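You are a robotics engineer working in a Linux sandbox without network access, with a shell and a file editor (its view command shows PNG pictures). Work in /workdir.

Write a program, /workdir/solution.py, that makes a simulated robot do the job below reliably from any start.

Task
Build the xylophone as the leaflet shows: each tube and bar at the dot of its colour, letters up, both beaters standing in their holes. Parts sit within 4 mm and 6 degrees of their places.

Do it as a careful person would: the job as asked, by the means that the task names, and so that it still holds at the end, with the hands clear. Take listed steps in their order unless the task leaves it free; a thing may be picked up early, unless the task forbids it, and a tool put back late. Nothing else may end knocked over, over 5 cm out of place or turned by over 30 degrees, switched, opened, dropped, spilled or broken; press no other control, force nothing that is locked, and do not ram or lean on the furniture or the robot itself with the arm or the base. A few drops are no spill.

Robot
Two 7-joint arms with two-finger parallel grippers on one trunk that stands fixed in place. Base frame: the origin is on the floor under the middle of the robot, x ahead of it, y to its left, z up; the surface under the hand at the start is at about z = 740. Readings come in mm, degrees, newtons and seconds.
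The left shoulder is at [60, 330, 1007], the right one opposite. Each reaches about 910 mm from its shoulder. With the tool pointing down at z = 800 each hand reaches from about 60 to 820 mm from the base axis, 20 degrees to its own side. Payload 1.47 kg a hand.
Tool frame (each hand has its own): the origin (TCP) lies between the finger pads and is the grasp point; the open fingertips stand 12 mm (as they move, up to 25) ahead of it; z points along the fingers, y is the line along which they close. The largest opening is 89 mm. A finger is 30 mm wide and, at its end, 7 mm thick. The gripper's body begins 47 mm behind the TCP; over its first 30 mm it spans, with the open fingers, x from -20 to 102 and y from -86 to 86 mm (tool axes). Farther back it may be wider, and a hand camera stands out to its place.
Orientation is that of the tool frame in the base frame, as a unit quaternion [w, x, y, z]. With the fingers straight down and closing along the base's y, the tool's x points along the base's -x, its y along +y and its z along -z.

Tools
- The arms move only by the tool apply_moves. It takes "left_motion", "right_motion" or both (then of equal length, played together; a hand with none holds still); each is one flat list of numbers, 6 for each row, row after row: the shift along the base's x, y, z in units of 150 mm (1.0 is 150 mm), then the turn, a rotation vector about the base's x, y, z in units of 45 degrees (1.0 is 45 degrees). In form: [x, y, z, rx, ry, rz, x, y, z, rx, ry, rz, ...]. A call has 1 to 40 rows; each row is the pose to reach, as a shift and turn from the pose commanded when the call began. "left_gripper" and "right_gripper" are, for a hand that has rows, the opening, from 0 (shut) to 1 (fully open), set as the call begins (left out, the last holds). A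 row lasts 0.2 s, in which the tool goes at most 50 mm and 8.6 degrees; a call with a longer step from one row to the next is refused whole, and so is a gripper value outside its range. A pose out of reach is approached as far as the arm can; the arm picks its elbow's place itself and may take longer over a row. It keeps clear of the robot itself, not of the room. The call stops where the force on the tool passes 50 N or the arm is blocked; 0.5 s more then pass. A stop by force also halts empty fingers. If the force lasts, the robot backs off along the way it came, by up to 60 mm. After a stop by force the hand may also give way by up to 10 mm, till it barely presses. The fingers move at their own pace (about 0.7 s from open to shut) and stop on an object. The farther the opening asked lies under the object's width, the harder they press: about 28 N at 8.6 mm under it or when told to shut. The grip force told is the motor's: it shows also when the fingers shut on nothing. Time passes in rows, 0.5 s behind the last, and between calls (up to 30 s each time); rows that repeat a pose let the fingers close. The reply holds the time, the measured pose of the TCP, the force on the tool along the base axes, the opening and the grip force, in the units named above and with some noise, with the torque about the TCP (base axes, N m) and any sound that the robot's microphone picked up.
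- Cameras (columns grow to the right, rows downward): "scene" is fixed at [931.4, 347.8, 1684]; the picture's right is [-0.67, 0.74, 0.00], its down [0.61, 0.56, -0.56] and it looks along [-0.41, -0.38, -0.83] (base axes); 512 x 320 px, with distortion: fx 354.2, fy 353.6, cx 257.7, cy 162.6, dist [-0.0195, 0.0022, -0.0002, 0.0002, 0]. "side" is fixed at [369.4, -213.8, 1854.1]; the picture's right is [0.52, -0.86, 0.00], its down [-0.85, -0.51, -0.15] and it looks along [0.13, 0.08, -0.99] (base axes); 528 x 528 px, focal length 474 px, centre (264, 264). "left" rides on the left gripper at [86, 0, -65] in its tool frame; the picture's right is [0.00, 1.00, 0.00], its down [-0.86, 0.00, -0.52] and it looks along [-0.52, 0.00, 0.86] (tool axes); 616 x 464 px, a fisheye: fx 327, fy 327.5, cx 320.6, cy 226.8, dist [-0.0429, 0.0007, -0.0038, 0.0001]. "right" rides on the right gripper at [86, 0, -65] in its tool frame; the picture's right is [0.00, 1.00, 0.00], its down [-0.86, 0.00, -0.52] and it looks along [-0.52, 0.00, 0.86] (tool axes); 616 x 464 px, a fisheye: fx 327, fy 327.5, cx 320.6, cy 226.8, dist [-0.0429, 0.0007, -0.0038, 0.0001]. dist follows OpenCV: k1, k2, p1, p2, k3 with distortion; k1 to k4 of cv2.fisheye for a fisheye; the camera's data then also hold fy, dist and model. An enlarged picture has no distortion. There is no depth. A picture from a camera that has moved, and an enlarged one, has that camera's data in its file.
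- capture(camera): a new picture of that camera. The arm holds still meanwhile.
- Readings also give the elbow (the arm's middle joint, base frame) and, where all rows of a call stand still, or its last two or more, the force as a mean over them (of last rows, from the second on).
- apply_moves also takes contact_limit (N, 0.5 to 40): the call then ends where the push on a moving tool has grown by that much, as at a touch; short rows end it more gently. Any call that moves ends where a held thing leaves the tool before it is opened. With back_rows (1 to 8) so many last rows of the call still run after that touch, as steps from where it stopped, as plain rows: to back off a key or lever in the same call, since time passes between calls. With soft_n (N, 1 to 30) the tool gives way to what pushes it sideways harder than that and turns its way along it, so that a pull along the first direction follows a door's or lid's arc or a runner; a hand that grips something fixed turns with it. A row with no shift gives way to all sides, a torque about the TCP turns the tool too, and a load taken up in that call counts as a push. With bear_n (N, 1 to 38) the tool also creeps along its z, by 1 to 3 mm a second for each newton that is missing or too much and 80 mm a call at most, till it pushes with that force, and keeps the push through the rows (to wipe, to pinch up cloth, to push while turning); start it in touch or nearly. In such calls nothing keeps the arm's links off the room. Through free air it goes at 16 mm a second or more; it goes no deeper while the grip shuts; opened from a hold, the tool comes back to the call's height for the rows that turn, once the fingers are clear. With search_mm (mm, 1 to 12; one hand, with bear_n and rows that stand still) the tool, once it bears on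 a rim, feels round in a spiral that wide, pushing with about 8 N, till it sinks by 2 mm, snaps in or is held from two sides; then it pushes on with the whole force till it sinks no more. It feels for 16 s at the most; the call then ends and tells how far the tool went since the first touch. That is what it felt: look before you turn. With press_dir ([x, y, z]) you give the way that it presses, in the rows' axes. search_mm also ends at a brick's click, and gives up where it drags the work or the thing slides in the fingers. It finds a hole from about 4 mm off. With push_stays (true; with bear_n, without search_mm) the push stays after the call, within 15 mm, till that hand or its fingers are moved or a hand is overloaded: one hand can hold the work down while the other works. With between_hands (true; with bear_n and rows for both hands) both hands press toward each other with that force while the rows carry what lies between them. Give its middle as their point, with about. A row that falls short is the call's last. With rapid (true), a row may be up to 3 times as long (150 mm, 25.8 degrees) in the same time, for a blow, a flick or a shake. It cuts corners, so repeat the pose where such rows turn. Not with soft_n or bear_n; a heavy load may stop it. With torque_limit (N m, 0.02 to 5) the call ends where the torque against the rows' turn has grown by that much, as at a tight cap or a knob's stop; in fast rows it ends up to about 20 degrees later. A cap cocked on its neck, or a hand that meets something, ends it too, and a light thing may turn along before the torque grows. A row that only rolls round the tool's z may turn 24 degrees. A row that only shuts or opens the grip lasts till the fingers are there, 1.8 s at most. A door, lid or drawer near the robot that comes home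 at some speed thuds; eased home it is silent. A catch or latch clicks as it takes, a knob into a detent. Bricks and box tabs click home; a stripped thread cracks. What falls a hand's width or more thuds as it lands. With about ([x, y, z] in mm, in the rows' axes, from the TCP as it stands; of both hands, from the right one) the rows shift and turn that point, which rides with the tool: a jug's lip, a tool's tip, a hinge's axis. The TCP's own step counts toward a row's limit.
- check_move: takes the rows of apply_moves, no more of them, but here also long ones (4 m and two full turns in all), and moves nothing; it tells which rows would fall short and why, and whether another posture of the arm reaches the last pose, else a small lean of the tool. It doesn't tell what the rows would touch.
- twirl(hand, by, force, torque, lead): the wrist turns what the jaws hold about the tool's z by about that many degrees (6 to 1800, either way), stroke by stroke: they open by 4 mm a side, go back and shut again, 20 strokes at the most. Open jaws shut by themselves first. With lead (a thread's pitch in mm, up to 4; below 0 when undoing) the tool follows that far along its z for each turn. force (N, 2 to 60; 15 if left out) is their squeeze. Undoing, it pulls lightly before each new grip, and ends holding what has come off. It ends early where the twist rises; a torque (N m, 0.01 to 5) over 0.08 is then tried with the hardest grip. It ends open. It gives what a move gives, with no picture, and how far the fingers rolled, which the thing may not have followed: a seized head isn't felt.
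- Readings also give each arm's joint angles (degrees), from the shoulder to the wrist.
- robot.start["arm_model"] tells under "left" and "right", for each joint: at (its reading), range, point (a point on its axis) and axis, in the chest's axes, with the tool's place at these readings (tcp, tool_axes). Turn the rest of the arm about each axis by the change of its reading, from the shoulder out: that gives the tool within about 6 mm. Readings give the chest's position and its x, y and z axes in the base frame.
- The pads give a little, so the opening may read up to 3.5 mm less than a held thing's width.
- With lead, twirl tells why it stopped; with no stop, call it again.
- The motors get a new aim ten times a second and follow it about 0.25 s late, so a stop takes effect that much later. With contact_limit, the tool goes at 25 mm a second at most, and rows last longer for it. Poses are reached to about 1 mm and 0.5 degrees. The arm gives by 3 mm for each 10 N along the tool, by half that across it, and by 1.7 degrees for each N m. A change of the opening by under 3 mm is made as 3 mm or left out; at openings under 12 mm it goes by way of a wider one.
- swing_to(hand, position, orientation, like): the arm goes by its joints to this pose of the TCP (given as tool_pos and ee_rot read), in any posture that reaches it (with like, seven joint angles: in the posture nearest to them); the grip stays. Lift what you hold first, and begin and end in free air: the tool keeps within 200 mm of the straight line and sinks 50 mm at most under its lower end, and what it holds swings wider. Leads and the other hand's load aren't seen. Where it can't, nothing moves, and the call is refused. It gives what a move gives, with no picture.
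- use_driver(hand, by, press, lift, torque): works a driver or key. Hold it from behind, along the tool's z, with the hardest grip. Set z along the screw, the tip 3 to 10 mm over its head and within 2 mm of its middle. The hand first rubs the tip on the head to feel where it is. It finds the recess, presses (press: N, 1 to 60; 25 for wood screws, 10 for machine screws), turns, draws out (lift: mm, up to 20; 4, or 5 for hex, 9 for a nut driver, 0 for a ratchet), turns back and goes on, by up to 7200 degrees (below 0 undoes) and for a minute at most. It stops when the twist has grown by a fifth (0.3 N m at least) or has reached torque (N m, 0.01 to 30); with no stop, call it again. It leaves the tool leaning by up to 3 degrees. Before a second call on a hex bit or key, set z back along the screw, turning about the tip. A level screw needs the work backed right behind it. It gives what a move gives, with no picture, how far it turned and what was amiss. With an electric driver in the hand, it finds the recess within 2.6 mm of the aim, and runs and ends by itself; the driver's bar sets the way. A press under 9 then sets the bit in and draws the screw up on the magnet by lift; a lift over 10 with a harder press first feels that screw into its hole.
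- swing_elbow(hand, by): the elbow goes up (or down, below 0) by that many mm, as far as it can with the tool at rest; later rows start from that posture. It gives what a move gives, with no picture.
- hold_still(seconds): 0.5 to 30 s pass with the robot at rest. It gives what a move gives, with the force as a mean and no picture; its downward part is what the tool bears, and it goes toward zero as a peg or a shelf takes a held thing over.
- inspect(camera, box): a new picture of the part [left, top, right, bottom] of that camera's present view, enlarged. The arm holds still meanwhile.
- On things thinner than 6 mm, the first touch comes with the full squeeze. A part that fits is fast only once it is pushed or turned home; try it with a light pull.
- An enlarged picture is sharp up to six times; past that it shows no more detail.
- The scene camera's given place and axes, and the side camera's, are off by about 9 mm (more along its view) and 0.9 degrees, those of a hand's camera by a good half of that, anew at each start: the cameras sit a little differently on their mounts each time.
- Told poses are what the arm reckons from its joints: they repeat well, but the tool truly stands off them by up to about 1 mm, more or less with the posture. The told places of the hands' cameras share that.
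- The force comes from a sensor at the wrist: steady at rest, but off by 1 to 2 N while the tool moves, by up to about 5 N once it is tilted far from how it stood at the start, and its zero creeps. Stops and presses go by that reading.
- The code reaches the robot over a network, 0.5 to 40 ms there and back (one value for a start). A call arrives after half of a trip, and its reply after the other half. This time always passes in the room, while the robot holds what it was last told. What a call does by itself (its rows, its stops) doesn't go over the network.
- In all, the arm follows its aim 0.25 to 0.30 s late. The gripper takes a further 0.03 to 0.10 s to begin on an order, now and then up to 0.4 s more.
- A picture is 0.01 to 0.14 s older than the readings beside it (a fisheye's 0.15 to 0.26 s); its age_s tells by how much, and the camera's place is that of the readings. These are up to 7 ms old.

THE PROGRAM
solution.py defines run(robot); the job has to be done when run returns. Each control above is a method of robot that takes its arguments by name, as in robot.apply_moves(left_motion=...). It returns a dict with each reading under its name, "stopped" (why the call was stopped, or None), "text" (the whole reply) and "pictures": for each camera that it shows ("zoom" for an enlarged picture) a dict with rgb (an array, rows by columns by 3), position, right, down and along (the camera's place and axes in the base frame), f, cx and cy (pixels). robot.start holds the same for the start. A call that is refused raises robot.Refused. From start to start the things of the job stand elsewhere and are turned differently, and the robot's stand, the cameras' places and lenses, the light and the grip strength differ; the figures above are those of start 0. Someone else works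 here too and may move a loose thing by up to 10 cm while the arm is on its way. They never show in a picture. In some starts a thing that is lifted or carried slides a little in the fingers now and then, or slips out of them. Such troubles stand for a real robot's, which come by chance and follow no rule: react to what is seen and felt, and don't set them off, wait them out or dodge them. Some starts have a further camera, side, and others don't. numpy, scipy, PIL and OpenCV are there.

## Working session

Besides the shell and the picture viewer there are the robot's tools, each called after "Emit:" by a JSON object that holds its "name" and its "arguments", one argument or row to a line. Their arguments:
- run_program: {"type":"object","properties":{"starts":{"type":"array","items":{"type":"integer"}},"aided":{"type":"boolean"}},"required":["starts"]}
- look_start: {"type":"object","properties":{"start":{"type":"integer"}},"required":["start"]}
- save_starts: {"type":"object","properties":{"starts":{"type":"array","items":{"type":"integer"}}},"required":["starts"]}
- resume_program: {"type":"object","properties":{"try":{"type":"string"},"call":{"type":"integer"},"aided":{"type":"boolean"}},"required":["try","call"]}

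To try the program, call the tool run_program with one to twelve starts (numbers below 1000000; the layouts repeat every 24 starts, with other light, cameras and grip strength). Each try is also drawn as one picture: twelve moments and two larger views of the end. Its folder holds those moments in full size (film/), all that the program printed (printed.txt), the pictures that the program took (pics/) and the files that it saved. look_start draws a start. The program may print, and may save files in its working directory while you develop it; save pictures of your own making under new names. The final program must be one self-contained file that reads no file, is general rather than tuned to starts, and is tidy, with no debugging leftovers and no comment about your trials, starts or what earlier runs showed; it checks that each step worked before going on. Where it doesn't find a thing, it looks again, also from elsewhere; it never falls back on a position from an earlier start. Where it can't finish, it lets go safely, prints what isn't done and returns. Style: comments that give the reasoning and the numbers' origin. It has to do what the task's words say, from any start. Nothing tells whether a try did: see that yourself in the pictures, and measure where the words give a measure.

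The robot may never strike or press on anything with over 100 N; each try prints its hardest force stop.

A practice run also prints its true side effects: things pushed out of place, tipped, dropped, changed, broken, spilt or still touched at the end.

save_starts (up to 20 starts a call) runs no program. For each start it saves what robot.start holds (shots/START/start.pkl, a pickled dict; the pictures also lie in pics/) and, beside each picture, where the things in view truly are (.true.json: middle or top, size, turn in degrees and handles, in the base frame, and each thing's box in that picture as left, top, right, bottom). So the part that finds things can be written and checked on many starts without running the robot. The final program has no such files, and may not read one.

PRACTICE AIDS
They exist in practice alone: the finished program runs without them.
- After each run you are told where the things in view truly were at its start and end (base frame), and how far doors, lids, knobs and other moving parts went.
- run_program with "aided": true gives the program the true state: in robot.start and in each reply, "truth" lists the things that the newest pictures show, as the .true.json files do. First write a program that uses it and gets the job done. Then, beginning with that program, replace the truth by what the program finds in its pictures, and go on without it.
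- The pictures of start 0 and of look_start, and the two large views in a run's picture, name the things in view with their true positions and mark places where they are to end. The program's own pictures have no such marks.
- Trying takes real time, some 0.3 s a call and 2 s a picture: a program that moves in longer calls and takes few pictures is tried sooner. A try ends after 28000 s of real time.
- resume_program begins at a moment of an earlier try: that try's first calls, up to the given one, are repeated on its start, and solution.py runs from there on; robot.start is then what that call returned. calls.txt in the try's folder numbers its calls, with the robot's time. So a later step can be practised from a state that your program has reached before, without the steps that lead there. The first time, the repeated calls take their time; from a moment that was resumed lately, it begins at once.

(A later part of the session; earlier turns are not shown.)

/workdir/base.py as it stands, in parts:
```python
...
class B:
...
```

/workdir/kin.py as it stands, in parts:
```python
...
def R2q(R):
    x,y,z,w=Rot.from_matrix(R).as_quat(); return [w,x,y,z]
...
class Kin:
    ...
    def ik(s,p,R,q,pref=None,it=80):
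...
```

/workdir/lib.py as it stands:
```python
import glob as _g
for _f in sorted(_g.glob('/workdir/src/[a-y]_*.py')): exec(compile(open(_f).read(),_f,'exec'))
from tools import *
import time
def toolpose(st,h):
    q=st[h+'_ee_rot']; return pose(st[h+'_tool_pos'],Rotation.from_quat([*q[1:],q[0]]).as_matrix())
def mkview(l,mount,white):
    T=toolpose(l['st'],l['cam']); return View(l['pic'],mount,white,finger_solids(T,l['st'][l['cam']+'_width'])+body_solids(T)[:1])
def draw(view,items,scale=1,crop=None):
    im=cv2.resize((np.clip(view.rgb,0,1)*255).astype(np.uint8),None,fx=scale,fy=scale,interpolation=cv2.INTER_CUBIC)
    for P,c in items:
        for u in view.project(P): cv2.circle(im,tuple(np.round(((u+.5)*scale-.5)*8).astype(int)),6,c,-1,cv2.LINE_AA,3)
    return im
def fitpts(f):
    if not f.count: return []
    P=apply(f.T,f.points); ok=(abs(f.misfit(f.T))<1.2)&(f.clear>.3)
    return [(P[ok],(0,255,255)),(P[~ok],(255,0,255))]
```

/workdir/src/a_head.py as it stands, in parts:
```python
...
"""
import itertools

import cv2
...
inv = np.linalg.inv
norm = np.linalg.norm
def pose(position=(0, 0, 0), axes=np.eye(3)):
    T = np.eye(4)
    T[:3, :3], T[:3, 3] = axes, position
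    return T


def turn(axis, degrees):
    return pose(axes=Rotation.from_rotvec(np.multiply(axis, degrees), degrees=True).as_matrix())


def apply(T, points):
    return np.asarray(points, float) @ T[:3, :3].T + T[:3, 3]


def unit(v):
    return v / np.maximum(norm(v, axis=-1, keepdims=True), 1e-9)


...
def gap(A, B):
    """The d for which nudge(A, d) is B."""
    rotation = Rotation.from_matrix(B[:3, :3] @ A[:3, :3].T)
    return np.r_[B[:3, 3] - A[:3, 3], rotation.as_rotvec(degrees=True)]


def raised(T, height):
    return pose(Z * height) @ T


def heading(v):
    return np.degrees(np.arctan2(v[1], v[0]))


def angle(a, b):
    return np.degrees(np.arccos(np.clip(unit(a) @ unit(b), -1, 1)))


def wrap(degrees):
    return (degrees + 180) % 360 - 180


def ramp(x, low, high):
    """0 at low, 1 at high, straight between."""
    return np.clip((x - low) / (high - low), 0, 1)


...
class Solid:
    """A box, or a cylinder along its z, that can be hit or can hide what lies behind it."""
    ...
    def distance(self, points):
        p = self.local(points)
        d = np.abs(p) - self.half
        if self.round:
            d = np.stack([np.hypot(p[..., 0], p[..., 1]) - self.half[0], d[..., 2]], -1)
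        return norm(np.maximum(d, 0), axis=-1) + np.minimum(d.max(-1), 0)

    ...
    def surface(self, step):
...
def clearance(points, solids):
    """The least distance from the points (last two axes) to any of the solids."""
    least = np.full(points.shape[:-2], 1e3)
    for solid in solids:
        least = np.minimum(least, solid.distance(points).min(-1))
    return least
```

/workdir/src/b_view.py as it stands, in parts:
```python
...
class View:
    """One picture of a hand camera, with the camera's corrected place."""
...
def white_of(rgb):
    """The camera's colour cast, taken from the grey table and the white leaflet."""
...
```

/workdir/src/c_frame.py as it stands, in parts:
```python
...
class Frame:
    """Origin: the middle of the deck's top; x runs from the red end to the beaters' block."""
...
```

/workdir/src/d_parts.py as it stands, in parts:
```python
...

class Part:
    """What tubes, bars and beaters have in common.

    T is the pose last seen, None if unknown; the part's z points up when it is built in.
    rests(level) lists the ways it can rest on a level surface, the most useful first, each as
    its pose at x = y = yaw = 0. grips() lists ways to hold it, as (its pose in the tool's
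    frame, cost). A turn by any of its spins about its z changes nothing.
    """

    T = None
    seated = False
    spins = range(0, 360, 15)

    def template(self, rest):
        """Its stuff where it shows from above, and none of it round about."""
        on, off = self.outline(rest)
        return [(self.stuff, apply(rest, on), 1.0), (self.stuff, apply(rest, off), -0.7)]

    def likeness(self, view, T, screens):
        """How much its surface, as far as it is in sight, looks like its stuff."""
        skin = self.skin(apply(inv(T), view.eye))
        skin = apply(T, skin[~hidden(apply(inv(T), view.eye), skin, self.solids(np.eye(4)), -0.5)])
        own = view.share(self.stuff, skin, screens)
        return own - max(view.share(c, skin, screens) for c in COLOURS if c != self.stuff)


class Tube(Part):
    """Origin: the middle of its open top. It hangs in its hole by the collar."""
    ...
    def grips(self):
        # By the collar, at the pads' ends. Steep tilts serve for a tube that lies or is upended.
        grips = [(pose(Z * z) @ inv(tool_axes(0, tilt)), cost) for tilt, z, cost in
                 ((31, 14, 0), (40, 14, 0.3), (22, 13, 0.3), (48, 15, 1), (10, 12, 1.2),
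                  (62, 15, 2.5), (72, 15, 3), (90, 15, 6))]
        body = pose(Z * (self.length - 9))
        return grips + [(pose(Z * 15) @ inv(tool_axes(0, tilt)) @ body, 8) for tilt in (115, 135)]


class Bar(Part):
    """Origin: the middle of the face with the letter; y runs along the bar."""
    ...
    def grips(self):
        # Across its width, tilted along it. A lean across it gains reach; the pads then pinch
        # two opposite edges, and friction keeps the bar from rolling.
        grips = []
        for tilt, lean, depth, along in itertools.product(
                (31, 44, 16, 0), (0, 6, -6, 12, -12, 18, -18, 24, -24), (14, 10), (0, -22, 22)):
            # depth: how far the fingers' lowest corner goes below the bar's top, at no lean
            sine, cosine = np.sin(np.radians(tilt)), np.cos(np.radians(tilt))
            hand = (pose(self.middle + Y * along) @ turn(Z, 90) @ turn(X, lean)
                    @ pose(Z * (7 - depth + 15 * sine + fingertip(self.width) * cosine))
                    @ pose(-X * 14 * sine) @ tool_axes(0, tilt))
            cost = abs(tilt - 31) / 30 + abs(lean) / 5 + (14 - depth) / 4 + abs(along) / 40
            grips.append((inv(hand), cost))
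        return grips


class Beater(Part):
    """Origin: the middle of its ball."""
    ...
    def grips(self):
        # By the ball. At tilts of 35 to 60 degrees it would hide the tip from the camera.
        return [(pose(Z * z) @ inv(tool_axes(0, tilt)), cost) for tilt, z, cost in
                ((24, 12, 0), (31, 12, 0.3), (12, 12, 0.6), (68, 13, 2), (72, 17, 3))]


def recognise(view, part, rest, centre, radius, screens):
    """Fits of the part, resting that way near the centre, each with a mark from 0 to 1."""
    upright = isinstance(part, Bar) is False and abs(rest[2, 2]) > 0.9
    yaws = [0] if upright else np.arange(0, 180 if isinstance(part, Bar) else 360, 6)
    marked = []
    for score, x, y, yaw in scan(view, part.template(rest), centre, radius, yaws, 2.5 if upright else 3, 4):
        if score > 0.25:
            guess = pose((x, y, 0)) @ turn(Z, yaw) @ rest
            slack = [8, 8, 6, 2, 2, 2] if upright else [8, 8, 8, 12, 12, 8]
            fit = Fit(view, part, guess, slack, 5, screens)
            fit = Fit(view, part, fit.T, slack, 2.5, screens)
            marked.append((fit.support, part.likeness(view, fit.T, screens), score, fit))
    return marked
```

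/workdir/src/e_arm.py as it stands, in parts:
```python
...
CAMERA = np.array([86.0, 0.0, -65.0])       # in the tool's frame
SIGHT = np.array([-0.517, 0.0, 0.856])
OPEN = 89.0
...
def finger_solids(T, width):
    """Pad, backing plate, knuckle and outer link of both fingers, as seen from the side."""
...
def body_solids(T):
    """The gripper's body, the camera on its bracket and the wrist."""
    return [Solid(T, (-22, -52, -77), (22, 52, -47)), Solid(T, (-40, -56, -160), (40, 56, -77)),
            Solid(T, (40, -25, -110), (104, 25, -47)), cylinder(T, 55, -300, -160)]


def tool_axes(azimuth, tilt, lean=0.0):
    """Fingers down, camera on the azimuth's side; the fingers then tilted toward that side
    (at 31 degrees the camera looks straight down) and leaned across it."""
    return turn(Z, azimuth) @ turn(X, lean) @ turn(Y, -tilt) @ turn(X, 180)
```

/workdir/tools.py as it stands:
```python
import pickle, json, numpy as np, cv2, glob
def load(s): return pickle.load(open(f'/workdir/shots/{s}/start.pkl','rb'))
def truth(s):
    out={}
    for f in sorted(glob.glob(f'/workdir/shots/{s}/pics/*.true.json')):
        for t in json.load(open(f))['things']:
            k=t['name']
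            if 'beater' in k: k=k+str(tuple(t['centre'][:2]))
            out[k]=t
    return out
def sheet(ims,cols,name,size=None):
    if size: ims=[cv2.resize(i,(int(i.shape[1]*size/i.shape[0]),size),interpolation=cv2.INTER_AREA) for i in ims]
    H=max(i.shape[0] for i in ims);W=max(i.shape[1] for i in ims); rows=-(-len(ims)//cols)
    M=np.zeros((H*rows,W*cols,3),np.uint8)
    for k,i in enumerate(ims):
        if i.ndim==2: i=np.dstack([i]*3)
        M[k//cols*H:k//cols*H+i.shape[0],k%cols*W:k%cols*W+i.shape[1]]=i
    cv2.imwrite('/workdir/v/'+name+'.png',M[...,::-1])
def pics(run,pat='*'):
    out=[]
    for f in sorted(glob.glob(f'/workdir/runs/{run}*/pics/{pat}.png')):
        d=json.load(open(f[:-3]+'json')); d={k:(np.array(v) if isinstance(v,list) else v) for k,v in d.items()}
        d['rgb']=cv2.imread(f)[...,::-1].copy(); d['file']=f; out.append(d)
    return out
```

```bash
cd /workdir; df -h . | tail -1; ls runs/007_start1/pics | head -5
python3 - <<'E'
import re
p='src/d_parts.py'; s=open(p).read()
s=s[:s.index('def recognise')].rstrip()+'\n'
s=s.replace('''class Part:
    """What tubes''','''# A way to hold a part: its pose in the tool's frame, the distance of the pads, and a cost.
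Grip = namedtuple("Grip", "T span cost")


class Part:
    """What tubes''')
s=s.replace('''grips() lists ways to hold it, as (its pose in the tool's
    frame, cost). A turn''','''grips() lists ways to hold it.
    A turn''')
s=s.replace('''        grips = [(pose(Z * z) @ inv(tool_axes(0, tilt)), cost) for tilt, z, cost in
                 ((31, 14, 0), (40, 14, 0.3), (22, 13, 0.3), (48, 15, 1), (10, 12, 1.2),
                  (62, 15, 2.5), (72, 15, 3), (90, 15, 6))]
        body = pose(Z * (self.length - 9))
        return grips + [(pose(Z * 15) @ inv(tool_axes(0, tilt)) @ body, 8) for tilt in (115, 135)]
''','''        return [Grip(pose(Z * z) @ inv(tool_axes(0, tilt)), self.width, cost) for tilt, z, cost in
                ((31, 14, 0), (40, 14, 0.3), (22, 13, 0.2), (48, 15, 1), (10, 12, 1.0),
                 (31, 20, 3), (62, 15, 2.5), (72, 15, 3), (90, 15, 6))]
''')
s=s.replace('''            grips.append((inv(hand), cost))''','''            grips.append(Grip(inv(hand), 2 * np.abs(hand[:3, 1]) @ self.half, cost))''')
s=s.replace('''        return [(pose(Z * z) @ inv(tool_axes(0, tilt)), cost) for tilt, z, cost in
                ((24''','''        return [Grip(pose(Z * z) @ inv(tool_axes(0, tilt)), self.width, cost) for tilt, z, cost in
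                ((24''')
open(p,'w').write(s)
p='src/a_head.py'; s=open(p).read()
s=s.replace('import itertools\n','import functools\nimport itertools\nfrom collections import namedtuple\n')
open(p,'w').write(s)
E
cat >> src/e_arm.py <<'E'


@functools.lru_cache(None)
def hand_points(width):
    """Points all over the hand, in the tool's frame; closest on the fingers' ends."""
    fingers = finger_solids(np.eye(4), width)
    return np.vstack([*(solid.surface(step) for solid, step in zip(fingers, (4, 4, 9, 12) * 2)),
                      *(solid.surface(22) for solid in body_solids(np.eye(4)))])


def azimuth(T):
    return wrap(heading(T[:3, 1]) + 90)


def backed(T, distance):
    """The tool drawn upward along its pads, so that they don't brush what lies between them."""
    return pose(unit(Z - T[:3, 1] * T[2, 1]) * distance) @ T


class Setback(Exception):
    """A step didn't work out."""


class Arm:
    """One arm with its gripper and camera."""

    # From the arm model: the last joint lies 247 mm behind the TCP and 76 mm beside the wrist;
    # upper arm and forearm measure 298 and 351 mm, and their sum is the longest stretch.
    HAND, OFFSET, UPPER, FORE = 247.0, 76.0, 298.0, 351.0

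    def __init__(self, robot, readings, side):
        self.robot, self.readings, self.side = robot, readings, side
        chest = pose(readings["chest position"], np.transpose(readings["chest axes"]))
        self.shoulder = apply(chest, readings["arm_model"][side]["point"][0])
        self.sign = np.sign(self.shoulder[1])
        self.home = pose((430, self.sign * 450, TABLE + 360)) @ tool_axes(0, 25)
        self.mount, self.white = np.zeros(6), None

    @property
    def tool(self):
        w, *xyz = self.readings[f"{self.side}_ee_rot"]
        return pose(self.readings[f"{self.side}_tool_pos"], Rotation.from_quat([*xyz, w]).as_matrix())

    @property
    def width(self):
        return self.readings[f"{self.side}_width"]

    def strain(self, T):
        """0 for a pose that the arm takes easily, more near its limits, infinite beyond them."""
        axis = T[:3, 2]
        last = T[:3, 3] - self.HAND * axis - self.shoulder
        wrist = last - self.OFFSET * unit(last - axis * (last @ axis))
        stretch, twist = norm(wrist), abs(wrap(azimuth(T) - heading(last)))
        if not 170 < stretch < self.UPPER + self.FORE - 9 or twist > 150 or axis[2] > 0.1:
            return np.inf
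        return 2 * ramp(stretch, 590, 640) ** 2 + ramp(twist, 20, 150)

    def within_reach(self, T):
        """T, drawn toward the shoulder as far as it takes."""
        for _ in range(40):
            if self.strain(T) < np.inf:
                break
            T = pose(8 * unit((self.shoulder - T[:3, 3]) * [1, 1, 0])) @ T
        return T

    def viewpoint(self, target, bearing, tilt, distance):
        """The tool's pose that aims the camera at the target; bearing 0 is from the shoulder."""
        axes = tool_axes(heading(target - self.shoulder) + bearing, tilt)
        return self.within_reach(pose(target - apply(axes, CAMERA + SIGHT * distance)) @ axes)

    def between(self, A, B, step):
        """Rows of poses from A to B. The hand never turns through the last joint's dead side."""
        a, b = (heading(T[:3, 3] - self.shoulder) for T in (A, B))
        a, b = a + wrap(azimuth(A) - a), b + wrap(azimuth(B) - b)
        rest = gap(turn(Z, -a) @ A, turn(Z, -b) @ B)[3:]
        shift = B[:3, 3] - A[:3, 3]
        n = int(max(norm(shift) / step, (abs(b - a) + norm(rest)) / min(8.0, step / 2))) + 1
        return [pose(A[:3, 3] + shift * t) @ turn(Z, a + (b - a) * t) @ turn(rest, t)
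                @ turn(Z, -a) @ pose(axes=A[:3, :3]) for t in np.arange(1, n + 1) / n]

    def call(self, name, **arguments):
        reply = getattr(self.robot, name)(**arguments)
        self.readings.update(reply)
        return reply["stopped"]

    def play(self, start, path, **options):
        rows = [gap(start, T) / [150, 150, 150, 45, 45, 45] for T in path]
        return self.call("apply_moves", **{f"{self.side}_motion": np.ravel(rows).tolist()}, **options)

    def move(self, *waypoints, step=40.0, **options):
        """Goes straight from pose to pose. Returns why it was stopped, or None."""
        path = [self.tool]
        for goal in waypoints:
            path += self.between(path[-1], goal, step)
        path.append(path[-1])       # the arm and its pictures lag by a row
        for i in range(0, len(path) - 1, 20):       # 20 rows stay below half a turn
            stopped = self.play(path[i], path[i + 1:i + 21], **options)
            if stopped:
                return stopped
        return None

    def set_fingers(self, width):
        """Three rows leave the fingers time for a late start."""
        self.play(self.tool, [self.tool] * 3, **{f"{self.side}_gripper": min(1.0, width / OPEN)})

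    def swing_home(self):
        """By the joints, which also brings the elbow back up."""
        x, y, z, w = Rotation.from_matrix(self.home[:3, :3]).as_quat().tolist()
        return self.call("swing_to", hand=self.side, position=self.home[:3, 3].tolist(),
                         orientation=[w, x, y, z], like=[0, 0, 0, 100, 0, 80, 0])

    def look(self):
        picture = self.robot.capture(camera=self.side)["pictures"][self.side]
        if self.white is None:
            self.white = white_of(picture["rgb"])
        own = finger_solids(self.tool, self.width) + body_solids(self.tool)[:1]
        return View(picture, self.mount, self.white, own)
E
cat > src/f_plan.py <<'E'


# ---------------------------------------------------------------- choosing a grip

HOVER = 60.0        # above the grip: the fingers are clear and the camera is close
SLACKEN = 6.0       # the fingers open by this much to let go; bars lie only 14 mm apart

# cost; the tool's pose and the fingers' opening on the way in
Pick = namedtuple("Pick", "cost tool opening")
# cost; the part's pose when it is down, and how far above that it is let go
Put = namedtuple("Put", "cost goal drop")
Plan = namedtuple("Plan", "cost arm grip pick direct")


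def room(poses, width, solids):
    """The least distance of the hand from the solids at these poses of the tool."""
    near = [solid for solid in solids if solid.distance(poses[0][:3, 3]) < 200]
    return clearance(np.vstack([apply(T, hand_points(round(width))) for T in poses]), near)


def cheapest(options, examine, bound):
    """Examines (least possible cost, option) pairs in turn till none can beat the best."""
    best = None
    for least, option in sorted(options, key=lambda pair: pair[0]):
        if least >= bound:
            break
        result = examine(least, option)
        if result and result.cost < bound:
            best, bound = result, result.cost
    return best


def best_pick(arm, part, grip, solids, bound=np.inf):
    def examine(cost, T):
        for opening in (grip.span + 16, grip.span + 8):
            free = min(room([T, backed(T, 18), backed(T, 40)], opening, solids),
                       room([T], grip.span, solids) + 1)
            if free > 1.5:
                return Pick(cost + 2 * ramp(free, 6, 1.5) + ramp(opening - grip.span, 16, 8), T, opening)
        return None

    poses = [part.T @ turn(Z, spin) @ inv(grip.T) for spin in part.spins]
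    return cheapest([(max(arm.strain(T), arm.strain(backed(T, 30))) + turning(arm, T), T)
                     for T in poses], examine, bound)


def best_put(arm, part, grip, goals, solids, bound=np.inf):
    """Goals are (cost, the part's pose, how high above that it may be let go)."""
    def examine(cost, option):
        goal, highest = option
        for drop in np.arange(0, highest + 0.1, 2):
            T = raised(goal, drop) @ inv(grip.T)
            if (room([T], grip.span + SLACKEN, solids) > 1.5
                    and room([backed(T, 12), backed(T, 30)], grip.span + SLACKEN, solids) > 1.5):
                return Put(cost + drop / 5, goal, drop)
        return None

    options = []
    for (cost, goal, highest), spin in itertools.product(goals, part.spins):
        goal = goal @ turn(Z, spin)
        T = goal @ inv(grip.T)
        strain = max(arm.strain(T), arm.strain(raised(T, part.travel + 10)))
        options.append((cost + strain + turning(arm, T), (goal, highest)))
    return cheapest(options, examine, bound)


def turning(arm, T):
    """A small cost for turning the hand, so that a choice once made is kept."""
    return norm(gap(arm.tool, T)[3:]) / 150
E
cat > t5.py <<'E'
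from lib import *
import sys
import kin
def truthposes(s):
    t=truth(s); f=t['xylophone frame']; F=pose((*f['centre'][:2],DECK))@turn(Z,f['yaw']); parts=[]
    for i,c in enumerate(COLOURS):
        p=Tube(i); q=t.get(c+' resonator'); p.T=pose((*q['centre'][:2],q['foot_top_z'][1])) if q else None; parts.append(p)
    for i,c in enumerate(COLOURS):
        p=Bar(i); q=t.get(c+' bar'); 
        if q:
            R=turn(Z,q['yaw'])
            if q['tilt']>10: R=turn(Y,q['tilt'])@R
            p.T=pose(q['centre'])@R@pose(Z*7)
        parts.append(p)
    for i,q in enumerate([v for k,v in t.items() if 'beater' in k][:2]):
        p=Beater(i); p.T=pose((*q['centre'][:2],918)); parts.append(p)
    return F,parts
PREF=np.array([0,0,0,100,0,80,0.])
if __name__=='__main__':
  for s in map(int,sys.argv[1:]):
    st=load(s); arms={h:Arm(None,st,h) for h in('left','right')}; F,parts=truthposes(s); out=[]; t0=time.time()
    for h,a in arms.items():
        st[h+'_tool_pos']=a.home[:3,3]; st[h+'_ee_rot']=kin.R2q(a.home[:3,:3])
    for p in parts:
        if p.T is None: out.append('?'); continue
        arm=arms['right' if isinstance(p,Bar) else 'left']; K=kin.Kin(st['arm_model'][arm.side],np.array(st['chest position']))
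        solids=[Solid(np.eye(4),(300,-600,0),(1000,900,746)),*Frame().solids(F)]+[x for q in parts if q is not p and q.T is not None for x in q.solids(q.T)]
        best=None;bound=np.inf
        for g in sorted(p.grips(),key=lambda g:g.cost):
            if g.cost>=bound: break
            pk=best_pick(arm,p,g,solids,bound-g.cost)
            if not pk: continue
            pt=best_put(arm,p,g,[(0,F@p.place,14)],solids,bound-g.cost-pk.cost)
            if pt: best=(g,pk,pt); bound=g.cost+pk.cost+pt.cost
        if best:
            g,pk,pt=best; Tp=pt.goal@inv(g.T); q,e=K.ik(np.array([pk.tool[:3,3],Tp[:3,3]]),np.array([pk.tool[:3,:3],Tp[:3,:3]]),PREF,PREF)
            zz=inv(g.T)[:3,2]; lean=np.degrees(np.arcsin(inv(g.T)[2,1]))
            out.append(f"{bound:.1f}:t{angle(zz,-Z):.0f}"+(f"l{lean:.0f}" if abs(lean)>1 else '')+f"d{pt.drop:.0f}"+('!' if e.max()>1 else ''))
        else: out.append('NONE')
        p.T=F@p.place
    print(s,' '.join(out),round(time.time()-t0,1))
E
python3 t5.py $(seq 0 23)
```

```text
/dev/vda        252G  1.7G   80G   3% /
000_left.json
000_left.png
000_right.json
000_right.png
000_scene.json
0 1.8:t40d6 1.5:t31d6 1.6:t22d4 1.2:t22d4 1.2:t22d4 2.1:t31d6 4.9:t31d0 4.7:t31d8 4.2:t31d8 4.2:t31d8 3.8:t31d8 3.7:t31d8 0.2:t24d0 0.2:t24d0 11.7
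1 1.4:t31d6 1.2:t22d4 1.2:t22d4 1.2:t22d4 1.1:t22d4 2.3:t31d6 2.9:t31d0 5.5:t33l-12d2 4.6:t31d8 4.5:t31d8 4.3:t31d8 7.3:t32l6d8 0.1:t24d0 0.5:t31d0 11.4
2 1.4:t31d6 1.2:t22d4 1.7:t22d4 1.1:t22d4 1.1:t22d4 2.4:t31d10 2.9:t31d0 8.9:t20l-12d2 4.2:t31d8 4.5:t31d8 5.9:t31d8 9.8:t33l12d12 0.8:t31d0 2.7:t68d0 12.4
3 1.4:t31d6 1.2:t22d4 1.2:t22d4 1.2:t22d4 1.2:t22d4 2.0:t31d6 2.7:t31d0 3.8:t31d4 4.3:t31d8 4.7:t31d4 4.8:t31d8 8.4:t17l-6d8 0.1:t24d0 0.4:t31d0 13.4
4 1.3:t31d6 1.1:t22d4 1.2:t22d4 1.2:t22d4 1.2:t22d4 1.7:t31d6 5.9:t32l6d0 4.6:t31d8 4.3:t31d8 4.3:t31d8 3.9:t31d8 3.9:t31d8 0.2:t24d0 0.2:t24d0 13.2
5 1.4:t31d6 1.2:t22d4 1.1:t22d4 1.1:t22d4 1.2:t22d4 2.2:t31d10 2.6:t31d0 4.9:t31d8 4.3:t31d8 4.3:t31d8 3.8:t31d8 3.9:t31d8 0.4:t31d0 1.1:t31d0 10.3
6 1.3:t31d6 1.2:t22d4 1.6:t22d4 1.4:t22d4 1.3:t22d4 2.7:t31d12 1.8:t31d0 4.8:t16d8 4.6:t31d4 3.4:t31d8 3.0:t31d8 3.0:t31d8 2.6:t68d0 2.6:t68d0 9.6
7 1.7:t31d6 1.3:t22d4 1.1:t22d4 1.1:t22d4 1.1:t22d4 2.2:t31d6 2.3:t31d0 4.3:t31d8 4.3:t31d8 4.2:t31d8 3.5:t31d8 3.4:t31d8 0.2:t24d0 0.1:t24d0 9.8
8 1.3:t31d6 1.5:t22d4 1.7:t22d4 1.4:t22d4 1.4:t22d4 1.8:t31d6 2.0:t31d0 3.5:t31d8 3.6:t31d8 3.5:t31d8 3.0:t31d8 3.0:t31d8 0.2:t24d0 0.3:t24d0 11.5
9 1.3:t31d6 1.4:t31d6 1.8:t40d6 1.4:t31d6 1.8:t22d4 1.5:t31d6 3.3:t44d0 3.8:t31d8 3.4:t31d8 3.7:t31d8 3.4:t31d4 3.2:t31d8 0.3:t24d0 0.2:t24d0 10.7
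10 1.3:t31d6 1.5:t22d4 1.8:t22d4 1.5:t22d4 1.5:t22d4 1.8:t31d6 1.9:t31d0 NONE 3.5:t31d8 3.4:t31d8 3.0:t31d8 2.9:t31d8 2.6:t68d0 0.6:t31d0 9.5
11 1.4:t31d6 1.1:t22d4 1.1:t22d4 1.1:t22d4 1.1:t22d4 2.3:t31d10 2.8:t31d0 7.0:t32l6d8 4.4:t31d8 4.9:t31d8 7.9:t32l6d8 12.7:t35l18d14 0.5:t31d0 1.9:t31d0 12.9
12 1.8:t40d6 1.4:t31d6 1.8:t22d4 1.1:t22d4 1.7:t22d4 1.8:t31d6 10.2:t35l18d0 9.7:t20l12d2 4.7:t31d8 4.5:t31d8 4.0:t31d8 5.7:t32l-6d2 0.2:t24d0 0.2:t24d0 16.0
13 1.8:t40d6 1.3:t31d6 1.1:t22d4 1.2:t22d4 1.1:t22d4 2.4:t31d6 NONE 10.5:t35l18d0 5.3:t32l6d2 5.4:t31d8 3.8:t31d8 5.3:t32l6d2 0.1:t24d0 0.1:t24d0 12.5
14 1.1:t22d4 1.6:t22d4 1.1:t22d4 1.1:t22d4 1.1:t22d4 2.1:t31d10 2.4:t31d0 11.9:t20l12d12 4.1:t31d8 4.1:t31d8 3.8:t31d8 6.1:t44d10 1.9:t31d0 2.6:t68d0 9.8
15 2.3:t40d6 1.5:t31d6 1.2:t22d4 1.1:t22d4 1.2:t22d4 2.2:t31d6 3.0:t31d0 8.7:t20l12d2 4.0:t31d8 3.9:t31d8 3.5:t31d8 4.9:t31d8 0.2:t24d0 0.1:t24d0 10.3
16 1.1:t22d4 1.2:t22d4 1.2:t22d4 1.1:t22d4 1.2:t22d4 1.7:t31d6 4.2:t44d0 4.8:t31d8 4.4:t31d8 4.4:t31d8 4.0:t31d8 4.0:t31d8 0.2:t24d0 0.2:t24d0 11.8
17 1.4:t31d6 1.2:t22d4 1.1:t22d4 1.2:t22d4 1.2:t22d4 2.1:t31d6 4.3:t31d0 3.8:t31d4 3.9:t31d8 3.5:t31d8 3.5:t31d8 3.5:t31d8 0.2:t24d0 0.2:t24d0 11.3
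18 1.1:t22d4 1.4:t22d4 1.8:t22d4 1.5:t22d4 1.5:t22d4 1.7:t31d6 1.9:t31d0 7.5:t32l6d8 3.5:t31d8 3.4:t31d8 3.0:t31d8 2.9:t31d8 0.5:t31d0 0.2:t24d0 12.1
19 1.4:t31d6 1.1:t22d4 1.3:t22d4 1.1:t22d4 1.1:t22d4 2.1:t31d10 2.4:t31d0 6.5:t20l-12d0 4.0:t31d8 3.8:t31d4 3.6:t31d8 4.6:t31d8 2.6:t68d0 2.6:t68d0 8.2
20 1.5:t31d6 1.5:t31d6 1.8:t31d6 1.4:t31d6 1.4:t31d6 2.0:t22d8 1.7:t31d0 8.0:t12l12d2 3.4:t31d8 3.4:t31d8 3.0:t31d8 3.4:t31d8 0.1:t24d0 0.1:t24d0 9.4
21 1.8:t31d6 1.4:t31d6 1.8:t40d6 1.4:t31d6 1.4:t31d6 2.6:t22d8 2.0:t31d0 5.0:t16d8 3.7:t31d8 3.7:t31d8 3.3:t31d8 3.3:t31d8 0.1:t24d0 0.0:t24d0 12.9
22 1.2:t22d4 1.4:t22d4 1.4:t22d4 1.4:t22d4 1.4:t22d4 2.1:t31d6 6.3:t32l-6d0 4.5:t31d8 3.4:t31d8 2.9:t31d8 2.9:t31d8 2.9:t31d8 1.0:t31d0 0.4:t24d0 13.1
23 2.1:t40d6 1.5:t31d6 1.3:t22d4 1.1:t22d4 1.2:t22d4 2.3:t31d6 10.8:t35l18d0 NONE 4.6:t31d8 4.2:t31d8 3.8:t31d8 5.0:t32l6d2 0.2:t24d0 0.1:t24d0 12.7
```

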